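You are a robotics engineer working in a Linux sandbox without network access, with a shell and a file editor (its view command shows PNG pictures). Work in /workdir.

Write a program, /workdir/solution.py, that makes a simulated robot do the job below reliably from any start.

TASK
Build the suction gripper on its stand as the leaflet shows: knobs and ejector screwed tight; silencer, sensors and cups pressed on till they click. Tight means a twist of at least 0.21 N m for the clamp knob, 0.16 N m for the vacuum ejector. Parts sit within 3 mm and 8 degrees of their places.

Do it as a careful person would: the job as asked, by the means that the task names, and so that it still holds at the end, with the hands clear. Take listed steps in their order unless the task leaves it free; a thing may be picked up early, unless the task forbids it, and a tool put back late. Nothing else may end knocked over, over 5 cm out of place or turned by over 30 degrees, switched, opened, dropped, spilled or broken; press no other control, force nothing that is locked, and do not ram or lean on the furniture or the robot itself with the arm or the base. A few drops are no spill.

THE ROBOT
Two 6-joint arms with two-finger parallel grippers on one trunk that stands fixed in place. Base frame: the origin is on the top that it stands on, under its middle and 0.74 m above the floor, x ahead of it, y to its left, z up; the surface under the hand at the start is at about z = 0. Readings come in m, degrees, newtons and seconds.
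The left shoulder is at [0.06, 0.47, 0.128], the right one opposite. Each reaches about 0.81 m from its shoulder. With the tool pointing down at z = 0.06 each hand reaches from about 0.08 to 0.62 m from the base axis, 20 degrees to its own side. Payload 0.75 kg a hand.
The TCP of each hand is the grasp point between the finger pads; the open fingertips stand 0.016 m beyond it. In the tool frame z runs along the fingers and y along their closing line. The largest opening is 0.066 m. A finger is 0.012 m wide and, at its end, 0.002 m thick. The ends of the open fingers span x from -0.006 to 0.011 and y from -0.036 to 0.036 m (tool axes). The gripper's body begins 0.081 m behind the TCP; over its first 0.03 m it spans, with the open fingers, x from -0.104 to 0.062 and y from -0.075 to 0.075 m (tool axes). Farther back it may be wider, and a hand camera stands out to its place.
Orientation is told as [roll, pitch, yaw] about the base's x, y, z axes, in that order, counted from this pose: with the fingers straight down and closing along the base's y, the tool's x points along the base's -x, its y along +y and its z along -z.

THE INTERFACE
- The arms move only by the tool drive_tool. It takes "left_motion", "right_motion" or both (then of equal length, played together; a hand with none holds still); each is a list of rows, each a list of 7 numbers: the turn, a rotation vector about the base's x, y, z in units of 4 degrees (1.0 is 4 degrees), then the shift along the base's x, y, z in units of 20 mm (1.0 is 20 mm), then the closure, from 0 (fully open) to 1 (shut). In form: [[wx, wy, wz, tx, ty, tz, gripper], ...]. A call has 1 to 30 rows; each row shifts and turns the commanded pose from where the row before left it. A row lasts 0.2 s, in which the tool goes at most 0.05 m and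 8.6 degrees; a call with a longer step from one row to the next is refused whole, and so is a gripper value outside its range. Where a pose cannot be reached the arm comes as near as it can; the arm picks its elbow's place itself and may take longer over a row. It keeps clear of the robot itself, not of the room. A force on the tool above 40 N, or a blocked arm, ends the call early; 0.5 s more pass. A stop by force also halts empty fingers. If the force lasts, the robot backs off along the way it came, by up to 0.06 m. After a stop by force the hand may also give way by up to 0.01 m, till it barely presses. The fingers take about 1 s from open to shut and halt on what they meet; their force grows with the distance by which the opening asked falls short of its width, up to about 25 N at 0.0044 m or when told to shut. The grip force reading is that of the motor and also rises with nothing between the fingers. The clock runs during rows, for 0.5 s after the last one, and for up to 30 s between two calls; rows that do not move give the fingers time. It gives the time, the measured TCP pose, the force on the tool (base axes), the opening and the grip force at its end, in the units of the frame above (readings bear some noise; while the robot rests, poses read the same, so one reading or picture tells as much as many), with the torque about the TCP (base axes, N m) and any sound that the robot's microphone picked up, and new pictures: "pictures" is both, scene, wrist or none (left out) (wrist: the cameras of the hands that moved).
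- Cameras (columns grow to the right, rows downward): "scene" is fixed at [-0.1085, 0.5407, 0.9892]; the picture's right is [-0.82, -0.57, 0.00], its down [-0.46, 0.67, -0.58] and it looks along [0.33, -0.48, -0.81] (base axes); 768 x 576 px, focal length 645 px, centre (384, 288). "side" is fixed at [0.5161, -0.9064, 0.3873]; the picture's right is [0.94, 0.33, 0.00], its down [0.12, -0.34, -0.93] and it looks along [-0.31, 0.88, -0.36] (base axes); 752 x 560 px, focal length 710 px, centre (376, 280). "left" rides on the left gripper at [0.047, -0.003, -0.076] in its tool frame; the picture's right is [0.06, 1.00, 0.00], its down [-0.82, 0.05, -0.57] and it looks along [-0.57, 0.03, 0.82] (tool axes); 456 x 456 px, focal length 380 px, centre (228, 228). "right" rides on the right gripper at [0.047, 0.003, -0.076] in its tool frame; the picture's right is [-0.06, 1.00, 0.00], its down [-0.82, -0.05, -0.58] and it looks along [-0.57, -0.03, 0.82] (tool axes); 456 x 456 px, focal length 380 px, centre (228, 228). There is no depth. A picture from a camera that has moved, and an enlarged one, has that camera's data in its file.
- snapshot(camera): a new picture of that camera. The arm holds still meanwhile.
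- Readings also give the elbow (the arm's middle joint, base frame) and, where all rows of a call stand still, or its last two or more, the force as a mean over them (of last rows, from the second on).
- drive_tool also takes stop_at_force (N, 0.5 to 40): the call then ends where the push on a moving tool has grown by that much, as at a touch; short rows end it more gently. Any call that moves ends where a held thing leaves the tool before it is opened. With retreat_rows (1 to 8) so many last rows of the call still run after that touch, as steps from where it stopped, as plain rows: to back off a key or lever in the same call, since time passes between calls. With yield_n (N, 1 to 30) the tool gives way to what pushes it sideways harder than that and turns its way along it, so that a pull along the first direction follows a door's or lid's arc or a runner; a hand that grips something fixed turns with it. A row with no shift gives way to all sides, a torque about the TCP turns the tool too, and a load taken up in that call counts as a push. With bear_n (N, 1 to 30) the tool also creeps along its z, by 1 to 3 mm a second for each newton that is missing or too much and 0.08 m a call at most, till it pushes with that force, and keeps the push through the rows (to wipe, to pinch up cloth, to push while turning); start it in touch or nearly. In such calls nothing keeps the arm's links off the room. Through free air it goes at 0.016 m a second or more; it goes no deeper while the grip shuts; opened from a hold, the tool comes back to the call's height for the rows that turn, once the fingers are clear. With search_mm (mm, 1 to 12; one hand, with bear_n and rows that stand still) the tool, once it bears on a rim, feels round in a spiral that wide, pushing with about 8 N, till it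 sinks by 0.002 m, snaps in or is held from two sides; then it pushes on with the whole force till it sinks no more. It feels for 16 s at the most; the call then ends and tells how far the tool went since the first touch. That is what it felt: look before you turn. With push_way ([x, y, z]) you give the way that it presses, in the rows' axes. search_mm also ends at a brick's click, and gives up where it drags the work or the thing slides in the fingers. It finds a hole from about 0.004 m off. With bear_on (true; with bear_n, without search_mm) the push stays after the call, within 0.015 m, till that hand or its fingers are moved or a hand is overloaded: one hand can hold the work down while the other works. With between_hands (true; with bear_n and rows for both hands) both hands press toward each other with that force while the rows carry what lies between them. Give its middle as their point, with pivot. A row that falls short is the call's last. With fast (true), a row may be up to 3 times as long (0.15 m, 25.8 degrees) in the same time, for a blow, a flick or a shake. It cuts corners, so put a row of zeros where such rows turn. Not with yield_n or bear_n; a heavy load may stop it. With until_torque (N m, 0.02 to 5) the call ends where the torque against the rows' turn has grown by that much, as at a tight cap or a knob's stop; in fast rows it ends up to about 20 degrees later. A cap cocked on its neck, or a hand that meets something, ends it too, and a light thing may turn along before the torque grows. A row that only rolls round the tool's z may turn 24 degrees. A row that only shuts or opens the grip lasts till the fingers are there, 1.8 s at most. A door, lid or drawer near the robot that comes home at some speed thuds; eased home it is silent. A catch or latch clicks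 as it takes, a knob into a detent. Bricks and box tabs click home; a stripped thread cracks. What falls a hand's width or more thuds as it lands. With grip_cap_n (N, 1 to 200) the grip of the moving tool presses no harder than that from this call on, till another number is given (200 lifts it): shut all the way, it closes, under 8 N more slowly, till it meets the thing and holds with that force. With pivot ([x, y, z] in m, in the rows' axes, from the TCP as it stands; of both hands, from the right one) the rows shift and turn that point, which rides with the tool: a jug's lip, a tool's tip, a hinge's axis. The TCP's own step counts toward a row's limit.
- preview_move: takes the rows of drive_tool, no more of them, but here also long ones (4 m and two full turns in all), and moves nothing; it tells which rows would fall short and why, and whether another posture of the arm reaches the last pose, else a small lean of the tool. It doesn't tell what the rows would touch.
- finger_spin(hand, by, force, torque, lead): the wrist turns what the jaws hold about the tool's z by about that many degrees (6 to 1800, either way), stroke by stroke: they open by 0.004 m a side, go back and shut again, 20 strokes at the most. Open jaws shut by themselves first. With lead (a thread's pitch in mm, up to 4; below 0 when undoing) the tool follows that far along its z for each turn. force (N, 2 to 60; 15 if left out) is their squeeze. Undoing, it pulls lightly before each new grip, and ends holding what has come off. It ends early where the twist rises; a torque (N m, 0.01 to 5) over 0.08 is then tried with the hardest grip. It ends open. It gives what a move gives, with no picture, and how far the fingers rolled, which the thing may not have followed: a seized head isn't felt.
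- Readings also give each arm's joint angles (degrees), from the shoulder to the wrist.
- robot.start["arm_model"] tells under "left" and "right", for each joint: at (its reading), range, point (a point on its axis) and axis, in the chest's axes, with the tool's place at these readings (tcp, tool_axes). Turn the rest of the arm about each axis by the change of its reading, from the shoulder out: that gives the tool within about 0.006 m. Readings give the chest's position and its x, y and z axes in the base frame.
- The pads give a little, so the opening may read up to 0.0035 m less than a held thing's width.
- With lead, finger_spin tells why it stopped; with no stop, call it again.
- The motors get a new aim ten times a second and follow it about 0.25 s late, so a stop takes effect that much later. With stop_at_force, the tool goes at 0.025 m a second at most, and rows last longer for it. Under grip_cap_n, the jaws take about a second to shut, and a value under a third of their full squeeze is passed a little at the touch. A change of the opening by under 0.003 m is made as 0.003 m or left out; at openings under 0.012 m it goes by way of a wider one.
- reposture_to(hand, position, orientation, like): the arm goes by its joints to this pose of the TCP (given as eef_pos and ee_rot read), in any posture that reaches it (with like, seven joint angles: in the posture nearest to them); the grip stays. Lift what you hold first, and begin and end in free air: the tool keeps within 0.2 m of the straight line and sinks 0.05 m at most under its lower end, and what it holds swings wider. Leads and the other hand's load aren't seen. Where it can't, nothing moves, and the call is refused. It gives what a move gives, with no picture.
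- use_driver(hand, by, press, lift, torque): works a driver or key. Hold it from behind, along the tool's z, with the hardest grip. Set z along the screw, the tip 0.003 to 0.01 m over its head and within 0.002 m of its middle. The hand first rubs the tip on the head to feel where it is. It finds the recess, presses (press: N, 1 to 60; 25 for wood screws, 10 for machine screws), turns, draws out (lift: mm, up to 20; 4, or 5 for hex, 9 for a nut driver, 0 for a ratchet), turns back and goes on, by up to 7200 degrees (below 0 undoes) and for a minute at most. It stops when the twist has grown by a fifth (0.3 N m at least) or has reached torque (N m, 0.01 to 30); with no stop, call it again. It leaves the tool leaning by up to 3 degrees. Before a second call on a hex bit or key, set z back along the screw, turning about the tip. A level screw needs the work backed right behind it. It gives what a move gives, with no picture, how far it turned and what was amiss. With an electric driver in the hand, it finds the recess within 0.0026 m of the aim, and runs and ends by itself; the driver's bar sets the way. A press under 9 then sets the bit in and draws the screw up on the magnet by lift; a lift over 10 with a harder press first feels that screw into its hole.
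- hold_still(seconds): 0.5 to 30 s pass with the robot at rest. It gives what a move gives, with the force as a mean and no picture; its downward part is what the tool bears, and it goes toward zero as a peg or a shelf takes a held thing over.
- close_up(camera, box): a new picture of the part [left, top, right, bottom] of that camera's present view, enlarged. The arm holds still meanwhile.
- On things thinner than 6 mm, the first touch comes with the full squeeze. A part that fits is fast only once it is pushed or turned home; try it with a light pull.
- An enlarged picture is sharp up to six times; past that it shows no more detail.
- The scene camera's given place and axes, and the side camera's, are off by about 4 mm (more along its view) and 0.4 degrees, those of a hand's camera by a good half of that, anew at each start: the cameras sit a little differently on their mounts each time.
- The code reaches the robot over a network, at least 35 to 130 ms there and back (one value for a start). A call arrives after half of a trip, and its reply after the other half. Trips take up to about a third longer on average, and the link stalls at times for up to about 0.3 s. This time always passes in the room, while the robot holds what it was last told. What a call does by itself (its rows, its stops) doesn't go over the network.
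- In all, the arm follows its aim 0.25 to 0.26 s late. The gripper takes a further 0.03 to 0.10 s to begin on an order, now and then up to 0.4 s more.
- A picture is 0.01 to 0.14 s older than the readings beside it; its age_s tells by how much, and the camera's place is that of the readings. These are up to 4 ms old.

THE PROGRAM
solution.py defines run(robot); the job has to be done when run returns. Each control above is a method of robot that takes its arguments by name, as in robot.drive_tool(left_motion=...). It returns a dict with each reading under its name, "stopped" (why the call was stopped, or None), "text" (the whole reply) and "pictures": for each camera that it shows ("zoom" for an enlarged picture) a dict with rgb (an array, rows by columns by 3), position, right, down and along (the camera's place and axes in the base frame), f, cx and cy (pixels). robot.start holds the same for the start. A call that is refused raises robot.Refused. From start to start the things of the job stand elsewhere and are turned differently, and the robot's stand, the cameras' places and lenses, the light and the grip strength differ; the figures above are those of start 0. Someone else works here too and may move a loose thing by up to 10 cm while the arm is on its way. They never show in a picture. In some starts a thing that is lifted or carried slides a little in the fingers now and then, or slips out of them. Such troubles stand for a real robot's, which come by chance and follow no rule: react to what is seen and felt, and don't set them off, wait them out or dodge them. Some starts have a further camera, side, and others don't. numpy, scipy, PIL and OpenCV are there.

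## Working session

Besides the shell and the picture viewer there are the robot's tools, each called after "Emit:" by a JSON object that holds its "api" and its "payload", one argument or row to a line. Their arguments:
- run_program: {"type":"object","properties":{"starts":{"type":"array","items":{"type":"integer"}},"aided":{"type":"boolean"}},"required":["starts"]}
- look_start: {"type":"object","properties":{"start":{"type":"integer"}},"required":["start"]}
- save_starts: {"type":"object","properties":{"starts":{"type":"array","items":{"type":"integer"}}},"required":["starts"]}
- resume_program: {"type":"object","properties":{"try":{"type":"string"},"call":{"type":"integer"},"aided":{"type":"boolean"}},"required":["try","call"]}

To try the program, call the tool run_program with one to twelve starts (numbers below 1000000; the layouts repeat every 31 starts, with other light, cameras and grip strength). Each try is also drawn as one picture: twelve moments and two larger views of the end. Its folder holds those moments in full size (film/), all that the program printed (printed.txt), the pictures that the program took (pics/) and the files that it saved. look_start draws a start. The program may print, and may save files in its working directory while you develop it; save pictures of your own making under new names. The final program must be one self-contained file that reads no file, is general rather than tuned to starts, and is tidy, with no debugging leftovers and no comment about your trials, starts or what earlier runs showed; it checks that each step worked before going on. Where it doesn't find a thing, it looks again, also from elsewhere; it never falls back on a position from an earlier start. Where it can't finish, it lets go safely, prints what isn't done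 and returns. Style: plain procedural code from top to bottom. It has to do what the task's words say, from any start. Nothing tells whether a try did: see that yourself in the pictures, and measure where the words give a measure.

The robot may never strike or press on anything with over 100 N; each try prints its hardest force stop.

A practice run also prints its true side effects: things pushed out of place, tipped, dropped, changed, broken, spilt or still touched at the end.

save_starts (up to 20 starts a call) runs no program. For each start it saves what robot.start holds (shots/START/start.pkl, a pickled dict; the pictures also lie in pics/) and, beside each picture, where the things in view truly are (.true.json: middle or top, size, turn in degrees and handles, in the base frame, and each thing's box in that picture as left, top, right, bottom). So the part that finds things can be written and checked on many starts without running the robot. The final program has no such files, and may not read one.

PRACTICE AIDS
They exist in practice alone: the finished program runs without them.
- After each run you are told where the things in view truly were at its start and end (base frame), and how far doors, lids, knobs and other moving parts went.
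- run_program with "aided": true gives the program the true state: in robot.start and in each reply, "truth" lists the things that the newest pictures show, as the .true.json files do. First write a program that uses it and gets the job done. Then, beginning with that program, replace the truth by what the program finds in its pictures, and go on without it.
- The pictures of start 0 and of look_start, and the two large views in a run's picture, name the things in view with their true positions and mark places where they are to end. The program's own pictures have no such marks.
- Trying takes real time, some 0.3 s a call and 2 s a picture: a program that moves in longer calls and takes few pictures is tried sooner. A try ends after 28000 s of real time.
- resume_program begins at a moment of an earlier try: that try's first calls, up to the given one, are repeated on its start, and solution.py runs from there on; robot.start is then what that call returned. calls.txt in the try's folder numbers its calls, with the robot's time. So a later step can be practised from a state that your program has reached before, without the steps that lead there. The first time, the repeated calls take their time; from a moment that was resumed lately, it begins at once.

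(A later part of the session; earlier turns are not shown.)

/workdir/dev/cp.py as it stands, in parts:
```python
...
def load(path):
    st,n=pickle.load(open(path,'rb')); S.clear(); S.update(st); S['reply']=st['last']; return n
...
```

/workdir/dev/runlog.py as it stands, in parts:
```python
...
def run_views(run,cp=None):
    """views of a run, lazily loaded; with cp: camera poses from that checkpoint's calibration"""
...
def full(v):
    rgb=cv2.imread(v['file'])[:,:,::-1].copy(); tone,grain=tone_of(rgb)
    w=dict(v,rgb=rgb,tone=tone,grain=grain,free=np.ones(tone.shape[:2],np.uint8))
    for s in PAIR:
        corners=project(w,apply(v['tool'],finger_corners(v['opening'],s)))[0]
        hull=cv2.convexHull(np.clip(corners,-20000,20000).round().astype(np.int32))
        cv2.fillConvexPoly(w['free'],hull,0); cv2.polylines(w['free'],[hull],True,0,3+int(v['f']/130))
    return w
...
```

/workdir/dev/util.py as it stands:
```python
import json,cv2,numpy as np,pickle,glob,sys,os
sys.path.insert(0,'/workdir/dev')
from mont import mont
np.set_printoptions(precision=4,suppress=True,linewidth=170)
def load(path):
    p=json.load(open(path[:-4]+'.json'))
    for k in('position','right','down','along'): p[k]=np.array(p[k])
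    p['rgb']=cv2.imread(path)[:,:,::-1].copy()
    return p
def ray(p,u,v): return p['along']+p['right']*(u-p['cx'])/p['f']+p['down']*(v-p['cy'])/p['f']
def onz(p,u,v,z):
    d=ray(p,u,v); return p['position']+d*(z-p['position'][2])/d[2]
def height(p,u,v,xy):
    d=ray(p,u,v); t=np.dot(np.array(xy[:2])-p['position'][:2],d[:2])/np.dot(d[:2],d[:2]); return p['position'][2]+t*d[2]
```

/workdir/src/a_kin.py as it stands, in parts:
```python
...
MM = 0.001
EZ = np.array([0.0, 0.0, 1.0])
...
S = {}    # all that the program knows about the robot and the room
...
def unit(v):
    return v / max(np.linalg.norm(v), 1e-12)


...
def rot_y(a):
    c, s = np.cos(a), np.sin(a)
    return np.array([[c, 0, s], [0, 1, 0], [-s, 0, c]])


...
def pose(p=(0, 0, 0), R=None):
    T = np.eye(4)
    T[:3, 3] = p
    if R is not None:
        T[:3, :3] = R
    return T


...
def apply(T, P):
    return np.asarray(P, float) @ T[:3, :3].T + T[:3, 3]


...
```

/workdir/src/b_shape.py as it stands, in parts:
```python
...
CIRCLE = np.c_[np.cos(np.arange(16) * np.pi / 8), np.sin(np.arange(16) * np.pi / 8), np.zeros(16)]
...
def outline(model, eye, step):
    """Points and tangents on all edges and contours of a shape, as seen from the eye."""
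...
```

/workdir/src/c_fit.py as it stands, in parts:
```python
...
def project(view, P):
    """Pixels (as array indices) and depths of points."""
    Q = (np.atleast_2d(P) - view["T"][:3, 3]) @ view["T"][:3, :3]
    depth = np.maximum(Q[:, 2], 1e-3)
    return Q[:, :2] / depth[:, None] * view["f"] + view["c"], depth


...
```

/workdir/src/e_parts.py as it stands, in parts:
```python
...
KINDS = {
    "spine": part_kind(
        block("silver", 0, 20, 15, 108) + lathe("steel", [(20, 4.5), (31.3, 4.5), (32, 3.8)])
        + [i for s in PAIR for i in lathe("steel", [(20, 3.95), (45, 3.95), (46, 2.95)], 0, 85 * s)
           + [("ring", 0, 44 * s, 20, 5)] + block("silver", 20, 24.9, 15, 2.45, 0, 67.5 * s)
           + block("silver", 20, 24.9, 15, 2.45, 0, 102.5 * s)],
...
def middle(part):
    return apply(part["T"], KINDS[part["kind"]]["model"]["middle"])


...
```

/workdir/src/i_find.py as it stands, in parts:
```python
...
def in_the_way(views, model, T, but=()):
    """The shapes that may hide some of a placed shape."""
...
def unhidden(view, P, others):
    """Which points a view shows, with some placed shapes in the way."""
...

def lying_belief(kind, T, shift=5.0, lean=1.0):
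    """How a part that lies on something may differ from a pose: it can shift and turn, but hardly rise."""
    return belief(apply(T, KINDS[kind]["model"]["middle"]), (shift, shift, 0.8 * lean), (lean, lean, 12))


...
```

```bash
cd /workdir && cat dev/fl2.py; cat dev/hook.py | head -80; grep -n '"cup"' src/e_parts.py
```

```text
from runlog import *
import sys,re,copy
LAST=[None]
def note(*a): LAST[0]=a
def update_hands(): pass
import runlog; runlog.note=note; runlog.update_hands=update_hands
ims=[]; tot=0; wide=0
for run in sorted(sum([glob.glob('/workdir/runs/%s*'%a) for a in sys.argv[1:]],[])):
    vs=run_views(run)
    for l in open(run+'/notes.txt'):
        m=re.match(r' *(\d+) +[\d.]+ feel (.+) agree ([\d.]+) shift (\[.*\]) turn (\[.*\])',l)
        if not m: continue
        n,kind,agree=int(m[1]),m[2],float(m[3]); tot+=1
        if agree>0.8 or KINDS[kind]['spins']: continue
        c=[v for v in vs if v['n']==n]
        if not c: continue
        v=c[-1]; use=[v]
        if v['f']>460: use=[[u for u in vs if u['n']<n][-1],v]
        side=v['side']
        part=copy.deepcopy(min([p for p in v['parts'] if 'in_hand' in p and p['kind']==kind],key=lambda p:np.linalg.norm((v['tool']@p['in_hand']-p['T'])[:3,3])))
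        if agree>0.8*part['agreed']: continue
        wide+=1
        S['held']={side:part}; S['reply']={side+'_grip_width':v['opening']}
        ws=[full(u) for u in use]; old=part['in_hand'].copy(); agreed=part['agreed']
        t=time.time(); a=feel(ws,side); slip,tn=LAST[0][5],LAST[0][7]
        if abs(a-agree)>0.04:
            print(run[-3:],n,kind,'agreed %.2f old %.2f new %.2f'%(agreed,agree,a),'old',m[4],json.loads(m[5])[1],'new',slip.round(1),tn[1].round(1),'%.1fs'%(time.time()-t))
            Q=v['tool']@np.diag([1,roundness(side),1,1])
            im=draw(ws[-1],[(KINDS[kind]['model'],Q@old,(0,0,255)),(KINDS[kind]['model'],Q@part['in_hand'],(255,255,255))],1)
            if len(ws)==1:
                u,w_=project(ws[-1],apply(v['tool'],PADS))[0][0].astype(int); im=im[max(w_-100,0):w_+100,u-100:u+100]
            im=cv2.resize(im,(320,320)); cv2.putText(im,'%s %d'%(run[-3:],n),(2,14),0,.5,(0,255,255),1); ims.append(im)
print(tot,'feels',wide,'wide')
while len(ims)%5: ims.append(ims[0]*0)
cv2.imwrite('/workdir/tmp/a.png',np.vstack([np.hstack(ims[i:i+5]) for i in range(0,len(ims),5)]))

# ---- development hooks (not part of the final program)
import time, pickle as _pk, os as _os, traceback as _tb
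_LOG=open('log.pkl','wb'); _TXT=open('notes.txt','w'); _N=[0]; _call=call
CAP=[2300,9]
def note(*a):
    if a[0] in('TROUBLE','GONE'): CAP[1]-=1
    if a[0]=='TROUBLE' and not isinstance(a[1],RuntimeError): a=a+(_tb.format_exc()[-500:],)
    print('%4d %6.1f'%(_N[0],S['reply']['clock']),*[np.round(x,2).tolist() if isinstance(x,np.ndarray) else round(float(x),3) if isinstance(x,(float,np.floating)) else x for x in a],file=_TXT,flush=True)
def _state(): return dict({k:v for k,v in S.items() if k not in('robot','reply','views')},last={k:v for k,v in S['reply'].items() if k!='pictures'})
def call(name,**k):
    if S['reply']['clock']>CAP[0] or CAP[1]<0: note('CAPPED'); CAP[:]=[1e9,99]; raise KeyError('cap')
    r=_call(name,**k); _N[0]+=1
    if 'truth' in r and r['truth']: S['truth']=r['truth']
    _pk.dump(('call',_N[0],name,k,{a:b for a,b in r.items() if a!='pictures'},{s:S['at'][s] for s in SIDES},{s:S['lead'][s].copy() for s in SIDES}),_LOG); _LOG.flush()
    if r.get('stopped'): note('STOPPED',name,r['stopped'])
    for key in r:
        if 'sound' in key or 'heard' in key: note('SOUND',name,key,r[key])
    return r
_hv=hand_view
def hand_view(side,picture,masked=True):
    v=_hv(side,picture,masked); v['n']=_N[0]
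    _pk.dump(('view',_N[0],{k:v[k] for k in('T','f','c','side','q','tool','arms')},opening(side),np.array(picture['position']),[{a:b for a,b in p.items()} for p in S['parts']],{k:S[k] for k in('stand','tray','leaflet')}),_LOG); _LOG.flush()
    return v
_follow=follow
def follow(side,path,rest=0,**o):
    r=_follow(side,path,rest,**o)
    _pk.dump(('follow',_N[0],side,np.array(path),S['q'][side]+S['offsets'][side],bool(S['held'][side])),_LOG)
    return r
def checkpoint(): _pk.dump((_state(),_N[0]),open('cp_%d.pkl'%_N[0],'wb')); note('checkpoint')
def restore(robot,path):
    st,n=_pk.load(open(path,'rb')); S.update(st); S['robot']=robot; S['reply']=robot.start if 'left_eef_pos' in robot.start else st['last']; _N[0]=n; S.setdefault("snaps",0); S.setdefault("leeway",0.0)
def told(r):
    import re
    return ' | '.join(l for l in r['text'].split('\n') if not re.match(r'(left_|right_|chest|clock|truth)',l))[:600]
def go(steps):
    import resource
    bad=[]
    for step in steps:
        checkpoint(); note('=== STEP',step,STEPS[step][0],'cpu',time.process_time(),'MB',resource.getrusage(0).ru_maxrss//1024)
        try:
            if not build(step): note('UNSURE',step); bad.append((step,'unsure'))
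        except RuntimeError:
            note('FAILED',_tb.format_exc()[-300:]); checkpoint(); bad.append((step,'failed'))
            if step<3 or any(S['held'].values()) or len(bad)>2: break
    for side in SIDES: park(side)
    note('END',bad); print('END',bad,'snaps',S['snaps'])
77:    "cup": part_kind(
```

```bash
cd /workdir && sed -n 1,97p src/i_find.py; sed -n 126,168p src/i_find.py; sed -n 77,90p src/e_parts.py; cat dev/runlog.py
```

```text
# ---------------------------------------------------------------- finding the parts

TABLE_TONE = np.array([0.53, 0.51, 0.44], np.float32)
PLAIN = ("white", "silver", "black")    # colours that other things have too
SURE = 0.55    # the merit from which on a part counts as found
BENCH_LOW, BENCH_HIGH = np.array([-0.12, -0.64]), np.array([0.66, 0.66])


def in_front(view, corners, near=0.01):
    """The corners of that piece of a convex body which lies in front of a camera."""
    depth = (corners - view["T"][:3, 3]) @ view["T"][:3, 2] - near
    ahead, behind = corners[depth > 0], corners[depth <= 0]
    share = depth[depth > 0, None] / (depth[depth > 0, None] - depth[depth <= 0])
    return np.vstack([ahead, (ahead[:, None] + share[..., None] * (behind - ahead[:, None])).reshape(-1, 3)])


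def cover(view, things, colours=None, grow=0.0):
    """The pixels that some placed shapes fill, or their pieces of certain colours."""
    mask = np.zeros(view["free"].shape, np.uint8)
    for model, T in things:
        for corners, paint in zip(model["hulls"], model["colour"]):
            corners = in_front(view, apply(T, corners))
            if len(corners) and (colours is None or paint in colours):
                px, depth = project(view, corners)
                hull = cv2.convexHull(np.clip(px, -30000, 30000).round().astype(np.int32))
                cv2.fillConvexPoly(mask, hull, 1)
                cv2.polylines(mask, [hull], True, 1, 1 + 2 * int(min(grow * view["f"] / depth.max(), 50)))
    return mask > 0


def arm_shapes(view):
    """Rough shapes of the arms, without the forearm and hand that carry the camera."""
    things = []
    for side, q in view["arms"].items():
        elbow, wrist = apply(S["base"][side], arm_points(q + S["offsets"][side]))
        links = [(SHOULDER[side], elbow, 55), (elbow, wrist, 50), (wrist, forward(side, q)[:3, 3], 110)]
        for a, b, radius in links[:1] if side == view.get("side") else links:
            R = turn(unit(np.cross(EZ, b - a)) * angle(EZ, b - a))
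            things.append((shape(rod("robot", -30, np.linalg.norm(b - a) / MM + 30, radius)), pose(a, R)))
    return things


def survey_maps(view):
    """Add to a view where it shows the bench, how far that is, and which pixels have which part's colour."""
    if "paints" in view:
        return
    h, w = view["free"].shape
    v, u = np.mgrid[1.5:h:4, 1.5:w:4]
    ground = on_level(view, np.c_[u.ravel(), v.ravel()], 0.01)
    on_bench = ((ground[:, :2] > BENCH_LOW) & (ground[:, :2] < BENCH_HIGH)).all(1).reshape(u.shape)
    view["far"] = cv2.resize(np.minimum(project(view, ground)[1], 2).reshape(u.shape).astype(np.float32), (w, h))
    hiding = [(TRUNK, pose()), (LEAFLET_PRINT, S["leaflet"] @ LEAFLET_BULK[0][1])] + arm_shapes(view)
    view["bench"] = (cv2.resize(on_bench.astype(np.uint8), (w, h)) > 0) & (view["free"] > 0)
    view["bench"] &= ~cover(view, hiding, grow=0.004)
    rgb = cv2.GaussianBlur(view["rgb"].astype(np.float32) / 255, (0, 0), 0.8)
    bare = (view["bench"] & ~cover(view, fixtures() + furniture()[1:], grow=0.02))[::4, ::4]
    camera = view.get("side", "scene")
    if bare.mean() > 0.2 and view["far"][::4, ::4][bare].mean() * w / view["f"] > 0.2:
        S["balance"][camera] = TABLE_TONE / np.median(rgb[::4, ::4][bare], axis=0)
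    rgb *= S["balance"].get(camera, np.ones(3, np.float32))
    hue, sat, val = cv2.split(cv2.cvtColor(rgb, cv2.COLOR_RGB2HSV))
    cool = rgb[..., 2] / (rgb[..., 0] + 1e-3)
    view["paints"] = {
        "green": (hue > 110) & (hue < 175) & (sat > 0.35) & (val > 0.08),
        "blue": (hue > 195) & (hue < 230) & (sat > 0.42) & (val > 0.15),
        "red": ((hue < 14) | (hue > 345)) & (sat > 0.45) & (val > 0.12),
        "orange": (hue >= 14) & (hue < 34) & (sat > 0.62) & (val > 0.2),
        "yellow": (hue > 39) & (hue < 64) & (sat > 0.55) & (val > 0.12),
        "brass": (hue > 27) & (hue < 58) & (sat > 0.48),
        "white": (val > 0.52) & (sat < 0.2) & (cool > 0.91) & (cool < 1.06),
        "silver": (rgb.min(2) > 0.53) & (sat < 0.2) & (cool > 1.0) & ((cool < 1.13) | (val > 0.75)),
        "black": (val < 0.36) & ((sat < 0.3) | (val < 0.12)) | (val < 0.46) & (sat < 0.12) & (cool > 0.98)}


def in_the_way(views, model, T, but=()):
    """The shapes that may hide some of a placed shape."""
    things = fixtures() + [placed_shape(p) for p in S["parts"] if all(p is not b for b in but)]
    centres = np.array([apply(place, other["middle"]) for other, place in things])
    room_for = np.array([other["radius"] for other, _ in things]) + model["radius"]
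    near = np.zeros(len(things), bool)
    for view in views:
        eye, way = view["T"][:3, 3], apply(T, model["middle"]) - view["T"][:3, 3]
        along = np.clip((centres - eye) @ way / (way @ way), 0, 1)
        near |= np.linalg.norm(centres - eye - along[:, None] * way, axis=1) < room_for
    return [thing for thing, close in zip(things, near) if close]


def unhidden(view, P, others):
    """Which points a view shows, with some placed shapes in the way."""
    seen = in_sight(view, project(view, P)[0])
    for other, place in others:
        back = inv(place)
        seen[seen] = ~hidden(other, apply(back, view["T"][:3, 3]), apply(back, P[seen]))
    return seen


def guesses(view, kind, blob):
    """Poses at which a part could give a patch of its colour."""
    K = KINDS[kind]
    v, u = np.nonzero(blob)
    px = u.mean(), v.mean()
    if K["spins"]:
        flat = on_level(view, np.c_[u, v][::3], 0.016)
        way = np.linalg.svd(flat - flat.mean(0), full_matrices=False)[2][0]
        along = (flat - flat.mean(0)) @ way
        half = abs(K["skin"]).max()
        shifts = {round(s / 0.01) * 0.01 for s in (along.min() + half, along.max() - half)}
        return [resting(kind, flat.mean(0) + s * way, np.arctan2(way[1], way[0]) + K["spins"][0] + d * DEG, 0)
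                for s in shifts for d in (-10, -5, 0, 5, 10)]
    out = []
    for tilt in K["rests"]:
        level = abs(np.sin(tilt)) < 0.1
        for yaw in np.arange(0, 60, 15 if kind == "knob" else 60) if level else np.arange(0, 360, 20):
            T = resting(kind, on_level(view, px, 0.02)[0], yaw * DEG, tilt)
            for _ in range(2):
                spot = apply(T, K["spots"][K["colour"]].mean(0))
                centre = apply(T, K["model"]["middle"]) + on_level(view, px, spot[2])[0] - spot
                T = resting(kind, centre, yaw * DEG, tilt)
            out.append(T)
    return out


def judge(view, kind, T, others, lean=1.0):
    """Fit a part to a view. Gives a part, with a merit (0 to 1) for how well the picture bears it out."""
    model = KINDS[kind]["model"]
    T, agree, count, _ = fit([view], model, T, lying_belief(kind, T, lean=lean), others)
    share, colour = showing(view, kind, T, others)
    plain = KINDS[kind]["colour"] in PLAIN
    colour = min(1.0, (3.5 if plain else 2) * colour)
    colour *= np.clip((standing_out(view, kind, T) - 0.3) / (0.3 if kind == "knob" else 0.6), 0, 1)
    if kind in ("ejector", "sensor", "knob"):
        shown, brass = showing(view, kind, T, others, "brass")
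        colour *= 1 - 0.5 * np.clip(4 * shown - 1, 0, 1) * max(0.0, 1 - 3 * brass)
    merit = (1.3 * agree - 0.2 if plain else 0.3 + 0.7 * agree) * colour * min(1.0, 1.5 * share) * min(1.0, count / 24)
    return {"kind": kind, "T": T, "merit": merit, "evidence": (agree - 0.3) * count * colour,
            "grain": np.linalg.norm(T[:3, 3] - view["T"][:3, 3]) / view["f"] / max(share, 0.1),
            "seated": False, "fast": False}


    "cup": part_kind(
        lathe("green", [(0, 8.7), (10, 9), (12, 15), (14, 16), (16.1, 14.3), (24, 17.5)]) + [("ring", 0, 0, 0, 4.6)],
        4, "green", [0, 59, 82, 150, 180], 34, 8,
        holds((0, 15, 30, 45, 60), [19], (9, 6)) + holds([90], [17], [2.5]) + holds((125, 140), [3.5], [4]),
        holds((0, 30, 60, 90, 120), [19], [4])),
}


def middle(part):
    return apply(part["T"], KINDS[part["kind"]]["model"]["middle"])


def tilt_of(T):
    return angle(T[:3, 2], EZ)
import time
from util import *
for _f in sorted(glob.glob('/workdir/src/[a-y]_*.py')): exec(open(_f).read())
def entries(run):
    out=[]
    with open(run+'/log.pkl','rb') as f:
        while True:
            try: out.append(pickle.load(f))
            except Exception: break
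    return out
def pic_index(run):
    out=[]
    for j in sorted(glob.glob(run+'/pics/*.json')):
        if j.endswith('.true.json'): continue
        p=json.load(open(j)); out.append((j[:-5]+'.png',np.array(p['position']),p['f'],p['cx'],p['cy']))
    return out
def run_views(run,cp=None):
    """views of a run, lazily loaded; with cp: camera poses from that checkpoint's calibration"""
    idx=pic_index(run); out=[]; used=set()
    st=pickle.load(open(cp,'rb'))[0] if cp else None
    for e in entries(run):
        if e[0]!='view': continue
        _,n,v,op,pos,parts,fx=e
        c=[i for i in idx if abs(i[2]-v['f'])<.01 and abs(i[3]-.5-v['c'][0])<.01 and abs(i[4]-.5-v['c'][1])<.01 and np.linalg.norm(i[1]-pos)<2e-4 and i[0] not in used]
        if not c: continue
        used.add(c[0][0]); v=dict(v,n=n,file=c[0][0],opening=op,parts=parts,fx=fx)
        if st: v['tool']=forward(v['side'],v['q']+st['offsets'][v['side']]); v['T']=v['tool']@st['mount'][v['side']]
        out.append(v)
    return out
def full(v):
    rgb=cv2.imread(v['file'])[:,:,::-1].copy(); tone,grain=tone_of(rgb)
    w=dict(v,rgb=rgb,tone=tone,grain=grain,free=np.ones(tone.shape[:2],np.uint8))
    for s in PAIR:
        corners=project(w,apply(v['tool'],finger_corners(v['opening'],s)))[0]
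        hull=cv2.convexHull(np.clip(corners,-20000,20000).round().astype(np.int32))
        cv2.fillConvexPoly(w['free'],hull,0); cv2.polylines(w['free'],[hull],True,0,3+int(v['f']/130))
    return w
def draw(view,items,scale=2,others=()):
    im=cv2.resize(view['rgb'][:,:,::-1],None,fx=scale,fy=scale,interpolation=cv2.INTER_CUBIC)
    for m,T,col in items:
        P,_=seen_edges(view,m,T,others,gap=4)
        if len(P):
            for u in (project(view,apply(T,P))[0]+.5)*scale-.5: cv2.circle(im,(int(round(u[0])),int(round(u[1]))),1 if scale>.9 else 0,col,-1)
    return im
EX,EY=np.eye(3)[:2]
def wrap(a): return (a+np.pi)%(2*np.pi)-np.pi
```

```bash
cd /workdir && cat src/n_main.py src/z_run.py
```

```text
# ---------------------------------------------------------------- the job

PATIENCE = 3600    # seconds on the robot's clock after which nothing more is tried


def hunt(kind):
    """Look round until a loose part of a kind is known: first where it was lost, then everywhere, ever closer."""
    for far in (0.3, 0.3, 0.24):
        search(SIDES, lambda: loose(kind), far)
        if loose(kind):
            return
        S["unseen"] = S["open_cells"].copy()
    raise RuntimeError("no %s is to be found" % kind)


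def find_hole():
    for part in loose("silencer"):
        if "hole" not in part:
            look_for_hole(part)


def carry_out(plan):
    """Take a plan's part, and set it down if the plan says so. True if it is now in the hand."""
    note('plan', plan["part"]["kind"], plan['side'], round(plan['hold'][0] / DEG), plan['hold'][2], round(plan['cost'], 2), 'spot' in plan and plan['spot'][:3, 3].round(3).tolist())
    if not pick_up(plan):
        S["failed"].append((*S["trying"], 1.5))
        return False
    if "spot" in plan:
        set_down(plan["side"], plan["spot"])
    return "spot" not in plan


def clear_site():
    """Move away the parts that lie where the gripper is to be built."""
    for _ in range(14):
        find_hole()
        plan = plan_for_site()
        if not plan:
            return
        carry_out(plan)


def fetch(step):
    """Get a step's part into a hand that can build it in, with ever smaller margins. Gives that hand."""
    kind, S["leeway"] = STEPS[step][0], 0.0
    for tries in range(12):
        if not loose(kind):
            hunt(kind)
        find_hole()
        plan = plan_for(step)
        if plan and carry_out(plan):
            return plan["side"]
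        if not plan and S["leeway"] > 2.5 * MM:
            for part in loose(kind):
                lose(part)
            raise RuntimeError("no hand can take the %s" % kind)
        if not plan or tries % 4 == 3:
            S["leeway"] = min(S["leeway"] + 1.5 * MM, 3 * MM)
    raise RuntimeError("the %s could not be picked up" % kind)


def put_aside(side):
    """Lay a held part on a free place of the table."""
    part = S["held"][side]
    kind, space = part["kind"], room(more=still_to_come())
    for tilts in (KINDS[kind]["rests"], [angle(part["in_hand"][:3, 2], -EZ)]):
        for spot in free_spots(part, [side])[:60:3]:
            for T in [T for tilt in tilts for T in lay_downs(kind, spot, tilt)]:
                clear = distance(space, apply(T, KINDS[kind]["skin"])) > 0.01
                if clear and put_as_held(side, alike(kind, T, part["in_hand"])):
                    return set_down(side, T)
    raise RuntimeError("there is no place to set the %s down" % kind)


def recover():
    """After a mishap: let go of a part that is on its seat, lay any other down, and get the hand clear."""
    side = S["busy"]
    part = S["held"][side]
    if part and part["seated"]:
        let_go(side, release_width(side))
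    elif part:
        follow(side, way_up(side, 0.035))
        put_aside(side)
    elif arm_gap(room(), side, S["q"][side] + S["offsets"][side], opening(side)) < 0.012:
        let_go(side, max(opening(side), 0.02))


def is_done(step):
    part = S["built"][step]
    if part["kind"] in PRESSED:
        return part["fast"]
    return sits(step) and (part["fast"] or part["kind"] not in SCREWED)


def work_on(step, mends):
    """Do the next thing that a step needs. Gives the view of its part after that."""
    if step == 0 and step not in S["built"]:
        clear_site()
    if step not in S["built"]:
        return put_on(fetch(step), step)
    if STEPS[step][0] in PRESSED and (sits(step) or mends % 3 and tilt_of(S["built"][step]["T"]) < CROOKED):
        return press_home(step)
    return put_on(take_again(step), step)


def build(step):
    """Do one step of the leaflet and check it, mending what went wrong. True if it is done for sure."""
    kind, mends, troubled = STEPS[step][0], 0, False
    for _ in range(12):
        if S["reply"]["clock"] > PATIENCE:
            break
        try:
            if troubled:
                recover()
                view, troubled = None, False
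            else:
                mends += step in S["built"]
                view = work_on(step, mends)
            if step in S["built"] and not is_there(step, view):
                note('GONE')
                print("Trouble: the %s did not stay on its seat" % kind)
                lose(S["built"].pop(step))
                mends = 0
            elif step in S["built"] and (is_done(step) or mends >= (5 if kind in PRESSED else 2)):
                done, part, seat = is_done(step), S["built"][step], seat_pose(step)
                part["T"] = seat @ pose(R=rot_z(spin_on(seat, part["T"])))
                return done
        except MISHAPS as trouble:
            note('TROUBLE', trouble)
            print("Trouble:", trouble)
            S["failed"].append((*S["trying"], 30 if "reach" in str(trouble) else 4))
            troubled = True
        checkpoint()
    raise RuntimeError("the %s could not be built in" % kind)


def clear_hands():
    """Leave nothing in the hands and take both arms away from the work. True if that went well."""
    recover()
    for side in SIDES:
        park(side)
    return True


def build_all(done):
    """Go through the leaflet kind by kind; a step that fails is tried once more before the next kind begins."""
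    first_look()
    for kind in KINDS:
        steps = [step for step in range(len(STEPS)) if STEPS[step][0] == kind]
        for step in steps * 2:
            if step not in done and attempt(build, step):
                done.add(step)
            elif step not in done:
                attempt(clear_hands)
        if any(step not in S["built"] for step in steps):
            return


def run(robot):
    done = set()
    begin(robot)
    attempt(build_all, done)
    if not any(attempt(clear_hands) for _ in range(3)):
        print("The hands could not be taken clear.")
    missing = [STEPS[step][0] for step in range(len(STEPS)) if step not in done]
    print("Not done, or not confirmed: %s." % ", ".join(missing) if missing else "The gripper is built.")
```

```bash
cd /workdir && grep -n "def tone_of" -A16 src/*.py | cut -c1-150; grep -n "^CIRCLE" src/*.py; cat > dev/face.py <<'E'
from runlog import *
import sys
def note(*a): pass
DISC=np.vstack([CIRCLE*r for r in (0.003,0.006,0.009,0.012)])+0.024*EZ
def blotchy(view,T,others=()):
    P=apply(T,DISC); seen=unhidden(view,P,others)
    facing=unit(view['T'][:3,3]-P.mean(0))@T[:3,2]
    if facing<0.4 or seen.mean()<0.7: return None
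    u,v=project(view,P[seen])[0].round().astype(int).T
    g=cv2.GaussianBlur(view['rgb'][...,1].astype(np.float32),(0,0),1.0)[v,u]
    g=np.log(g+8)
    x,y=DISC[seen,:2].T/0.012
    A=np.c_[x*0+1,x,y,x*x,x*y,y*y]
    r=g-A@np.linalg.lstsq(A,g,rcond=None)[0]
    A=A[:,:3]
    r1=g-A@np.linalg.lstsq(A,g,rcond=None)[0]
    return facing,r.std(),r1.std(),g.std()
good=[];bad=[]
for run in sorted(sum([glob.glob('/workdir/runs/%s*'%a) for a in sys.argv[1:]],[])):
    vs=run_views(run)
    for k,v in enumerate(vs[:-1]):
        cups=[p for p in vs[k+1]['parts'] if p['kind']=='cup' and not p['seated'] and 'T' in p and middle(p)[2]<0.035 and p.get('merit',0)>0.55]
        near=[]
        for p in cups:
            px,d=project(v,middle(p))
            if d[0]>0 and abs(px[0]-228).max()<228 and d[0]/v['f']<0.0008: near.append((p,d[0]/v['f']))
        if not near: continue
        w=full(v)
        for p,grain in near:
            T=p['T']; F=T@pose(0.024*EZ+0.008*EZ,rot_y(np.pi))
            for lst,X in ((good,T),(bad,F)):
                b=blotchy(w,X)
                if b:
                    u,vv=project(w,apply(X,0.024*EZ))[0][0].astype(int); h=int(0.03/grain)
                    crop=cv2.resize(cv2.getRectSubPix(w['rgb'],(2*h,2*h),(float(u),float(vv))),(100,100))
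                    lst.append((b,grain,run[-3:],v['n'],crop))
pickle.dump((good,bad),open('/workdir/tmp/face.pkl','wb'))
for name,l in (('good',good),('bad',bad)):
    a=np.array([x[0] for x in l]); print(name,len(l))
    for i in (1,2,3): print(i,np.percentile(a[:,i],[1,5,25,50,75,90,95,99]).round(3))
E
cd dev && time python3 face.py 031 034
```

```text
src/c_fit.py:157:def tone_of(rgb):
src/c_fit.py-158-    """Brightness and two colour differences, and the grain of their gradients."""
src/c_fit.py-159-    tone = cv2.transform(rgb.astype(np.float32), np.array([[0.3, 0.5, 0.2], [0.8, -0.8, 0], [0.4, 0.4, -0.8]]))
src/c_fit.py-160-    tone = cv2.GaussianBlur(tone, (0, 0), 0.6)
src/c_fit.py-161-    return tone, 0.6 * float(np.median(np.linalg.norm(tone[::3, 2::3] - tone[::3, :-2:3], axis=2))) + 0.3
src/c_fit.py-162-
src/b_shape.py:4:CIRCLE = np.c_[np.cos(np.arange(16) * np.pi / 8), np.sin(np.arange(16) * np.pi / 8), np.zeros(16)]
good 751
1 [0.004 0.005 0.007 0.01  0.013 0.02  0.07  0.163]
2 [0.006 0.008 0.011 0.014 0.019 0.028 0.09  0.218]
3 [0.011 0.013 0.02  0.026 0.037 0.081 0.117 0.274]
bad 48
1 [0.018 0.022 0.165 0.325 0.387 0.465 0.479 0.511]
2 [0.026 0.029 0.255 0.382 0.434 0.507 0.547 0.571]
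3 [0.031 0.048 0.278 0.398 0.458 0.512 0.584 0.666]
real	0m25.085s
user	0m17.052s
sys	0m0.992s
```

```bash
cd /workdir && python3 - <<'E'
import pickle,numpy as np,cv2
good,bad=pickle.load(open('tmp/face.pkl','rb'))
def tiles(l):
    out=[]
    for b,g,run,n,c in l:
        c=cv2.resize(c[:,:,::-1],(130,130)); cv2.putText(c,'%s %d'%(run,n),(2,12),0,.4,(0,255,255),1); cv2.putText(c,'%.2f f%.2f'%(b[1],b[0]),(2,125),0,.4,(255,255,255),1); out.append(c)
    while len(out)%12: out.append(out[0]*0)
    return np.vstack([np.hstack(out[i:i+12]) for i in range(0,len(out),12)])
good.sort(key=lambda x:-x[0][1]); bad.sort(key=lambda x:x[0][1])
cv2.imwrite('tmp/a.png',np.vstack([tiles(good[:48]),np.zeros((20,1560,3),np.uint8),tiles(bad[:48])]))
E
```

```text
(no output)
```

View /workdir/tmp/a.png

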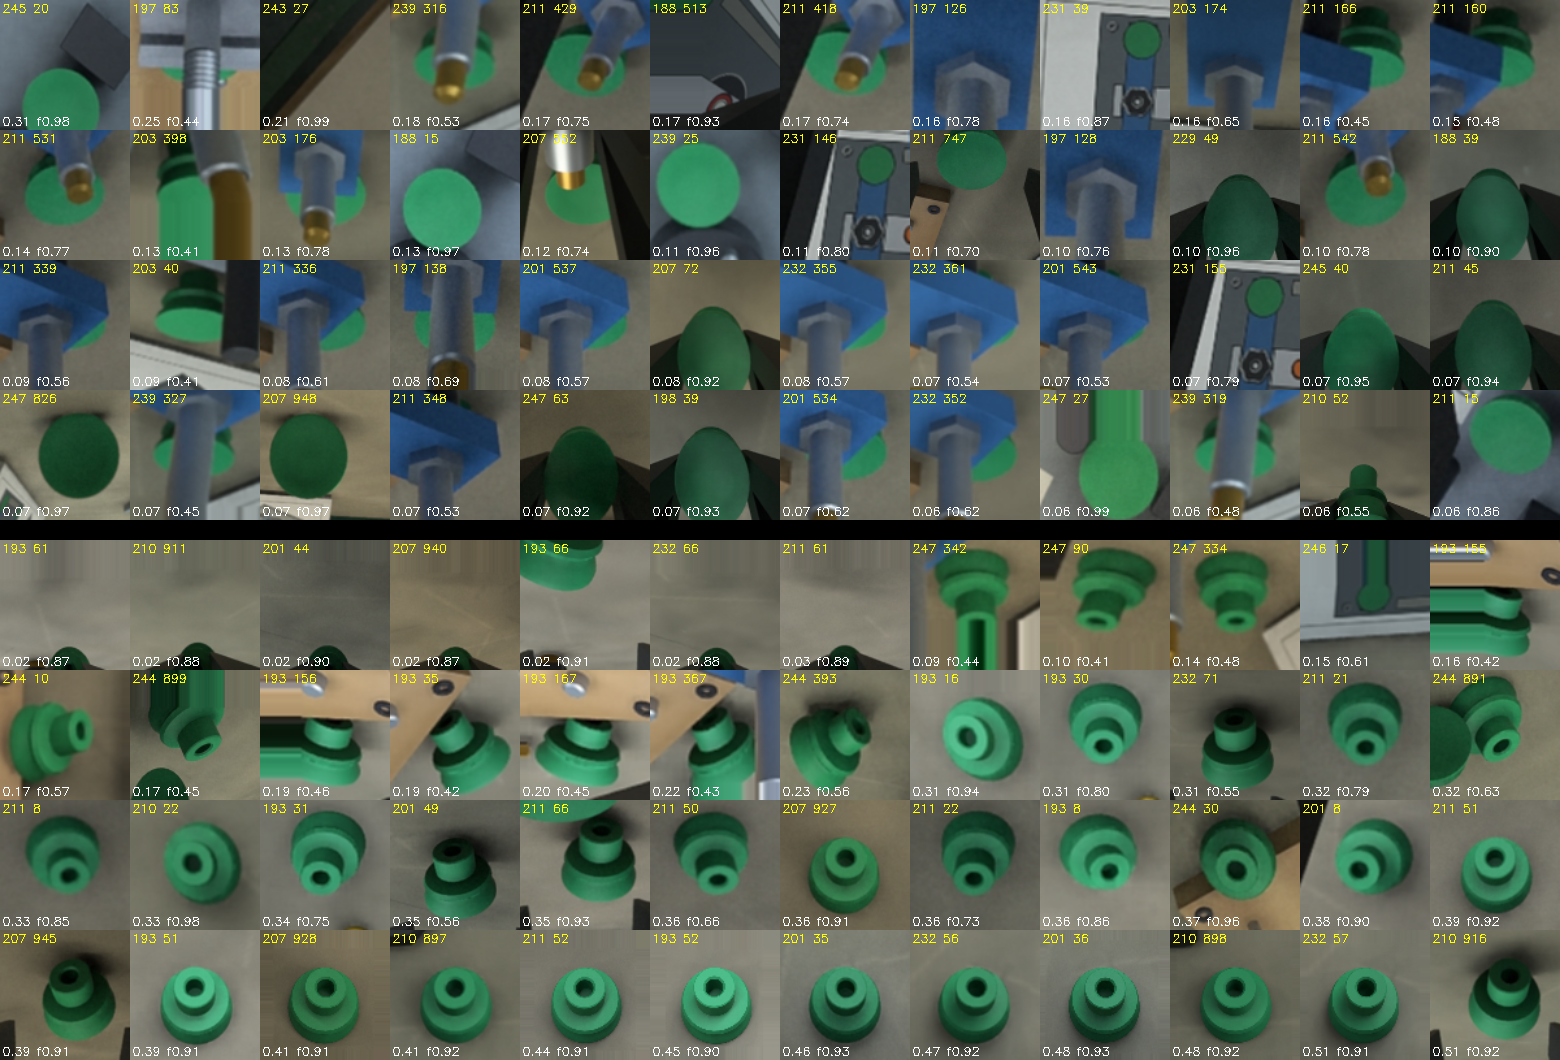

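```bash
cd /workdir && python3 - <<'E'
p='src/i_find.py'; s=open(p).read()
s=s.replace('''def lying_belief(''','''def mottled(view, T, others):
    """How uneven a cup's face looks. It is plain, which tells it from the neck's side with much the same outline."""
    face = apply(T, np.mgrid[-9:10:3, -9:10:3, 24:25].reshape(3, -1).T * MM)
    seen = unhidden(view, face, others)
    if unit(view["T"][:3, 3] - face.mean(0)) @ T[:3, 2] < 0.4 or seen.mean() < 0.7:
        return 0.0
    u, v = project(view, face[seen])[0].round().astype(int).T
    return abs(np.diff(np.log(view["tone"][v, u, 0] + 8))).mean()


def lying_belief(''',1)
open(p,'w').write(s)
p='dev/face.py'; s=open(p).read()
s=s.replace("return facing,r.std(),r1.std(),g.std()","return facing,mottled(view,T,others),r1.std(),g.std()")
s=s.replace("b=blotchy(w,X)","S.update(v['fx']); S['parts']=[q for q in vs[k+1]['parts']]; b=blotchy(w,X,in_the_way([w],KINDS['cup']['model'],X,[p]))")
open(p,'w').write(s)
E
cd dev && python3 face.py 031 034; cat det4.py; cd ..; sed -n '/^def review/,$p' src/i_find.py
```

```text
good 714
1 [0.    0.011 0.018 0.023 0.029 0.036 0.044 0.122]
2 [0.006 0.008 0.011 0.014 0.018 0.024 0.043 0.152]
3 [0.011 0.014 0.02  0.026 0.035 0.072 0.089 0.176]
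bad 48
1 [0.005 0.025 0.187 0.308 0.359 0.427 0.433 0.475]
2 [0.026 0.029 0.255 0.382 0.434 0.507 0.547 0.571]
3 [0.031 0.048 0.278 0.398 0.458 0.512 0.584 0.666]
# features of every identify() result in a replay of the survey views, labelled by the truth
from det3 import *
import det3,runlog
G=identify.__globals__
def feats(run):
    rec=[]; _id=G['identify']
    def spy(view,kind,poses,but=(),tries=3):
        p=_id(view,kind,poses,but,tries)
        if p:
            m=KINDS[kind]['model']; others=in_the_way([view],m,p['T'],but); f=fit([view],m,p['T'],lying_belief(kind,p['T']),others,reaches=(1.2,))
            sh,col=showing(view,kind,p['T'],others); br=showing(view,kind,p['T'],others,'brass') if kind in('knob','sensor','ejector') else (0,0)
            rec.append(dict(kind=kind,c=middle(p),tilt=tilt_of(p['T'])/DEG,agree=f[1],count=f[2],share=sh,colour=col,out=standing_out(view,kind,p['T']),brass=br,merit=p['merit'],again=bool(but),n=view['n'],run=run,T=p['T'],mmpx=1000*np.linalg.norm(middle(p)-view['T'][:3,3])/view['f']))
        return p
    G['identify']=spy
    cp=min(glob.glob(run+'/cp_*'),key=lambda f:int(f.split('cp_')[1][:-4])); st,last=pickle.load(open(cp,'rb')); S.clear(); S.update(st); S['balance']={}; S['parts']=[]; S.setdefault('held',dict(left=None,right=None))
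    S.setdefault('open_cells',np.ones(len(CELLS))); S.setdefault('unseen',np.zeros(len(CELLS)))
    for v in run_views(run):
        if v['f']>500 or v['n']>last: continue
        v['tool']=forward(v['side'],v['q']+S['offsets'][v['side']]); v['T']=v['tool']@S['mount'][v['side']]
        detect(full(v))
    G['identify']=_id
    things=truth_of(int(run.split('start')[1])); g=gauge(S['parts'],things); things=[dict(t,centre=apply(g,t['centre']).round(4).tolist()) for t in things]
    for r in rec:
        m=[t for t in things if NAMES[t['name']]==r['kind'] and np.linalg.norm(np.array(t['centre'])-r['c'])<.012]
        r['true']=bool(m); r['tilt_ok']=bool(m) and abs(m[0]['tilt']-r['tilt'])<12
    print(run,'; '.join(compare(S['parts'],things,verbose=False)),'| low:',[(p['kind'],round(float(p['merit']),2)) for p in S['parts'] if p['merit']<.6],flush=True)
    return rec
if __name__=='__main__':
    runs=sorted(r for k in sys.argv[2:] for r in glob.glob('runs/%s_*'%k)); i=int(sys.argv[1])
    pickle.dump([r for run in runs[i::2] for r in feats(run)],open('tmp/feat%d.pkl'%i,'wb'))
def review(view):
    """Improve the loose parts' poses by a closer view, and drop those that are no longer there."""
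    for part in loose():
        kind, grain = part["kind"], np.linalg.norm(middle(part) - view["T"][:3, 3]) / view["f"]
        others = in_the_way([view], KINDS[kind]["model"], part["T"], [part])
        share, colour = showing(view, kind, part["T"], others)
        if share < 0.6 or grain > 0.0013:
            continue
        if grain / share > 0.8 * part["grain"] and colour > 0.4 and part["merit"] > 0.68:
            continue
        again = identify(view, kind, [part["T"]], [part])
        if not again or again["merit"] < 0.68:
            again = identify_anew(view, part)
        merit = again["merit"] if again else 0
        if merit > max(0.45, (0.8 if grain / share < part["grain"] else 1.1) * part["merit"]):
            part.update(again)
        elif part["merit"] < SURE and merit < 0.3:
            forget(part)
        elif merit < 0.1 or merit < 0.3 and grain / share < part["grain"]:
            lose(part)


def detect(view):
    """Bring the list of parts up to date with a view."""
    survey_maps(view)
    review(view)
    for kind in ("cross arm", "cup", "ejector", "sensor", "spring", "spine", "silencer", "knob"):
        K = KINDS[kind]
        most = K["count"] + (K["colour"] not in PLAIN)    # a part that was moved is known twice for a while
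        known = cover(view, [placed_shape(p) for p in S["parts"]], grow=0.003)
        known |= cover(view, fixtures(), (K["colour"], "steel", "white"), 0.003)
        if K["colour"] in PLAIN:
            known |= cover(view, furniture(), grow=0.004)
        mask = (view["paints"][K["colour"]] & view["bench"] & ~known & (view["far"] < 0.0014 * view["f"]))
        mask = cv2.morphologyEx(mask.astype(np.uint8), cv2.MORPH_CLOSE, np.ones((3, 3), np.uint8))
        for _ in range(K["count"] + 3):
            if sum(p["kind"] == kind and p["merit"] > SURE + 0.1 for p in S["parts"]) >= most:
                break
            thick = cv2.distanceTransform(mask, cv2.DIST_L2, 3) * view["far"] / view["f"]
            v, u = np.unravel_index(thick.argmax(), thick.shape)
            if thick[v, u] < 0.2 * K["width"]:
                break
            labels = cv2.connectedComponents(mask)[1]
            blob = np.zeros_like(mask)
            cv2.circle(blob, (int(u), int(v)), int(K["model"]["radius"] * 1.2 * view["f"] / view["far"][v, u]), 1, -1)
            blob = (labels == labels[v, u]) & ((blob > 0) | bool(K["spins"]))
            part = identify(view, kind, guesses(view, kind, blob))
            mask[blob] = 0
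            if part and part["merit"] > 0.4:
                rivals = [p for p in S["parts"] if overlap(p, part) or overlap(part, p)]
                if all(any(p is q for q in loose()) and p["merit"] < part["merit"] for p in rivals):
                    for rival in rivals:
                        forget(rival)
                    S["parts"].append(part)
                    mask[cover(view, [placed_shape(part)], grow=0.003)] = 0
    for part in loose("silencer"):
        orient(view, part)
```

```bash
cd /workdir && (cd /workdir && for i in 0 1; do python3 dev/det4.py $i 031 034 > tmp/before$i.txt 2>&1 & done; wait) ; python3 - <<'E'
p='/workdir/src/i_find.py'; s=open(p).read()
s=s.replace('''    merit = (1.3 * agree - 0.2 if plain''','''    if kind == "cup":
        colour *= np.interp(mottled(view, T, others), (0.08, 0.2), (1, 0.3))
    merit = (1.3 * agree - 0.2 if plain''',1)
open(p,'w').write(s)
E
(for i in 0 1; do python3 dev/det4.py $i 031 034 > tmp/after$i.txt 2>&1 & done; wait); wc -l tmp/before?.txt tmp/after?.txt; diff tmp/before0.txt tmp/after0.txt | cut -c1-400; diff tmp/before1.txt tmp/after1.txt | cut -c1-400; head -3 tmp/after0.txt | cut -c1-300
```

```text
  12 tmp/before0.txt
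  12 tmp/before1.txt
  12 tmp/after0.txt
  12 tmp/after1.txt
  48 total
4c4
< runs/031_start200 EXTRA cup [ 297 -606   13] t58 m0.43; EXTRA cup [ 140 -606   13] t58 m0.43; EXTRA sensor [ 187 -381    8] t89 m0.76 | low: [('cup', 0.43), ('cup', 0.43)]
---
> runs/031_start200 EXTRA cup [ 297 -606   13] t58 m0.43; EXTRA sensor [ 187 -381    8] t89 m0.76 | low: [('cup', 0.43)]
11c11
< runs/034_start245 EXTRA cup [ 178 -609   13] t58 m0.56; EXTRA cup [ 407 -598   12] t0 m0.49; EXTRA silencer [353  -3  20] t89 m0.85 | low: [('cup', 0.56), ('cup', 0.49)]
---
> runs/034_start245 EXTRA cup [ 178 -609   13] t58 m0.52; EXTRA silencer [353  -3  20] t89 m0.85 | low: [('cup', 0.52)]
runs/031_start188 EXTRA silencer [ 214 -223   23] t90 m0.78 | low: []
runs/031_start193 EXTRA cup [ 637 -620   13] t58 m0.43; EXTRA silencer [285  24  21] t89 m0.95 | low: [('cup', 0.43)]
runs/031_start197 EXTRA cup [566   6  15] t82 m0.56; EXTRA cup [567 -83  15] t81 m0.48; EXTRA silencer [448 -17   9] t89 m0.81 | low: [('cup', 0.56), ('cup', 0.48)]
```

```bash
cd /workdir && grep -n "judge(" src/*.py | cut -c1-140; grep -n "does not lie right" -B22 -A6 src/m_seat.py; python3 - <<'E'
import glob,os
from PIL import Image, ImageDraw
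fs=sorted(glob.glob('runs/035_start224/pics/*.png'),key=lambda f:int(os.path.basename(f).split('_')[0]))
fs=[f for f in fs if 'zoom' not in f][-72:]
n=10; s=190
out=Image.new('RGB',(n*s,s*((len(fs)+n-1)//n)))
for i,f in enumerate(fs):
    t=Image.open(f).convert('RGB'); t.thumbnail((s,s)); ImageDraw.Draw(t).text((4,4),os.path.basename(f),fill=(255,255,0)); out.paste(t,(s*(i%n),s*(i//n)))
out.save('tmp/a.png')
E
```

```text
src/i_find.py:162:def judge(view, kind, T, others, lean=1.0):
src/i_find.py:196:    return max((judge(view, kind, T, others) for T in chosen), key=lambda p: p["evidence"], default=None)
63-    part = S["held"][side]
64-    return shifted(aligned(part["kind"], seat, part["T"]), height * seat[:3, 2]) @ inv(part["in_hand"])
65-
66-
67-def off_seat(part, seat):
68-    """How far a part is beside and above a seat."""
69-    x, y, z = apply(inv(seat), part["T"][:3, 3])
70-    return np.hypot(x, y), z
71-
72-
73-def over_rim(side, seat):
74-    """How far the held part still is from being past its seat's rim. A cup that stays squashed has to sink deeper."""
75-    part = S["held"][side]
76-    return off_seat(part, seat)[1] - SINK[part["kind"]][1] * MM + (0.002 if roundness(side) < 0.8 else 0)
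77-
78-
79-def bring_over(side, step):
80-    """Carry the held part to over its seat. Gives the seat's pose."""
81-    part = S["held"][side]
82-    kind, entry = part["kind"], KINDS[part["kind"]]["entry"]
83-    put = put_as_held(side, turned(kind, seat_pose(step)), entry + 0.025)
84-    if not put:
85:        raise RuntimeError("the %s does not lie right in the hand" % kind)
86-    S["trying"] = side, put[1] @ inv(part["in_hand"])
87-    view = view_from(side, shifted(S["trying"][1], (entry + 0.025) * EZ))
88-    if len(seen_edges(view, *carrier_of(step), [placed_shape(part)])[0]) < 45:
89-        aside = shifted(S["at"][side], 0.02 * unit(S["at"][side][:3, 0] * [1, 1, 0]))
90-        q = reach(side, aside, 0)
91-        if q is not None and arm_gap(room(), side, q, opening(side)) > 0.004:
```

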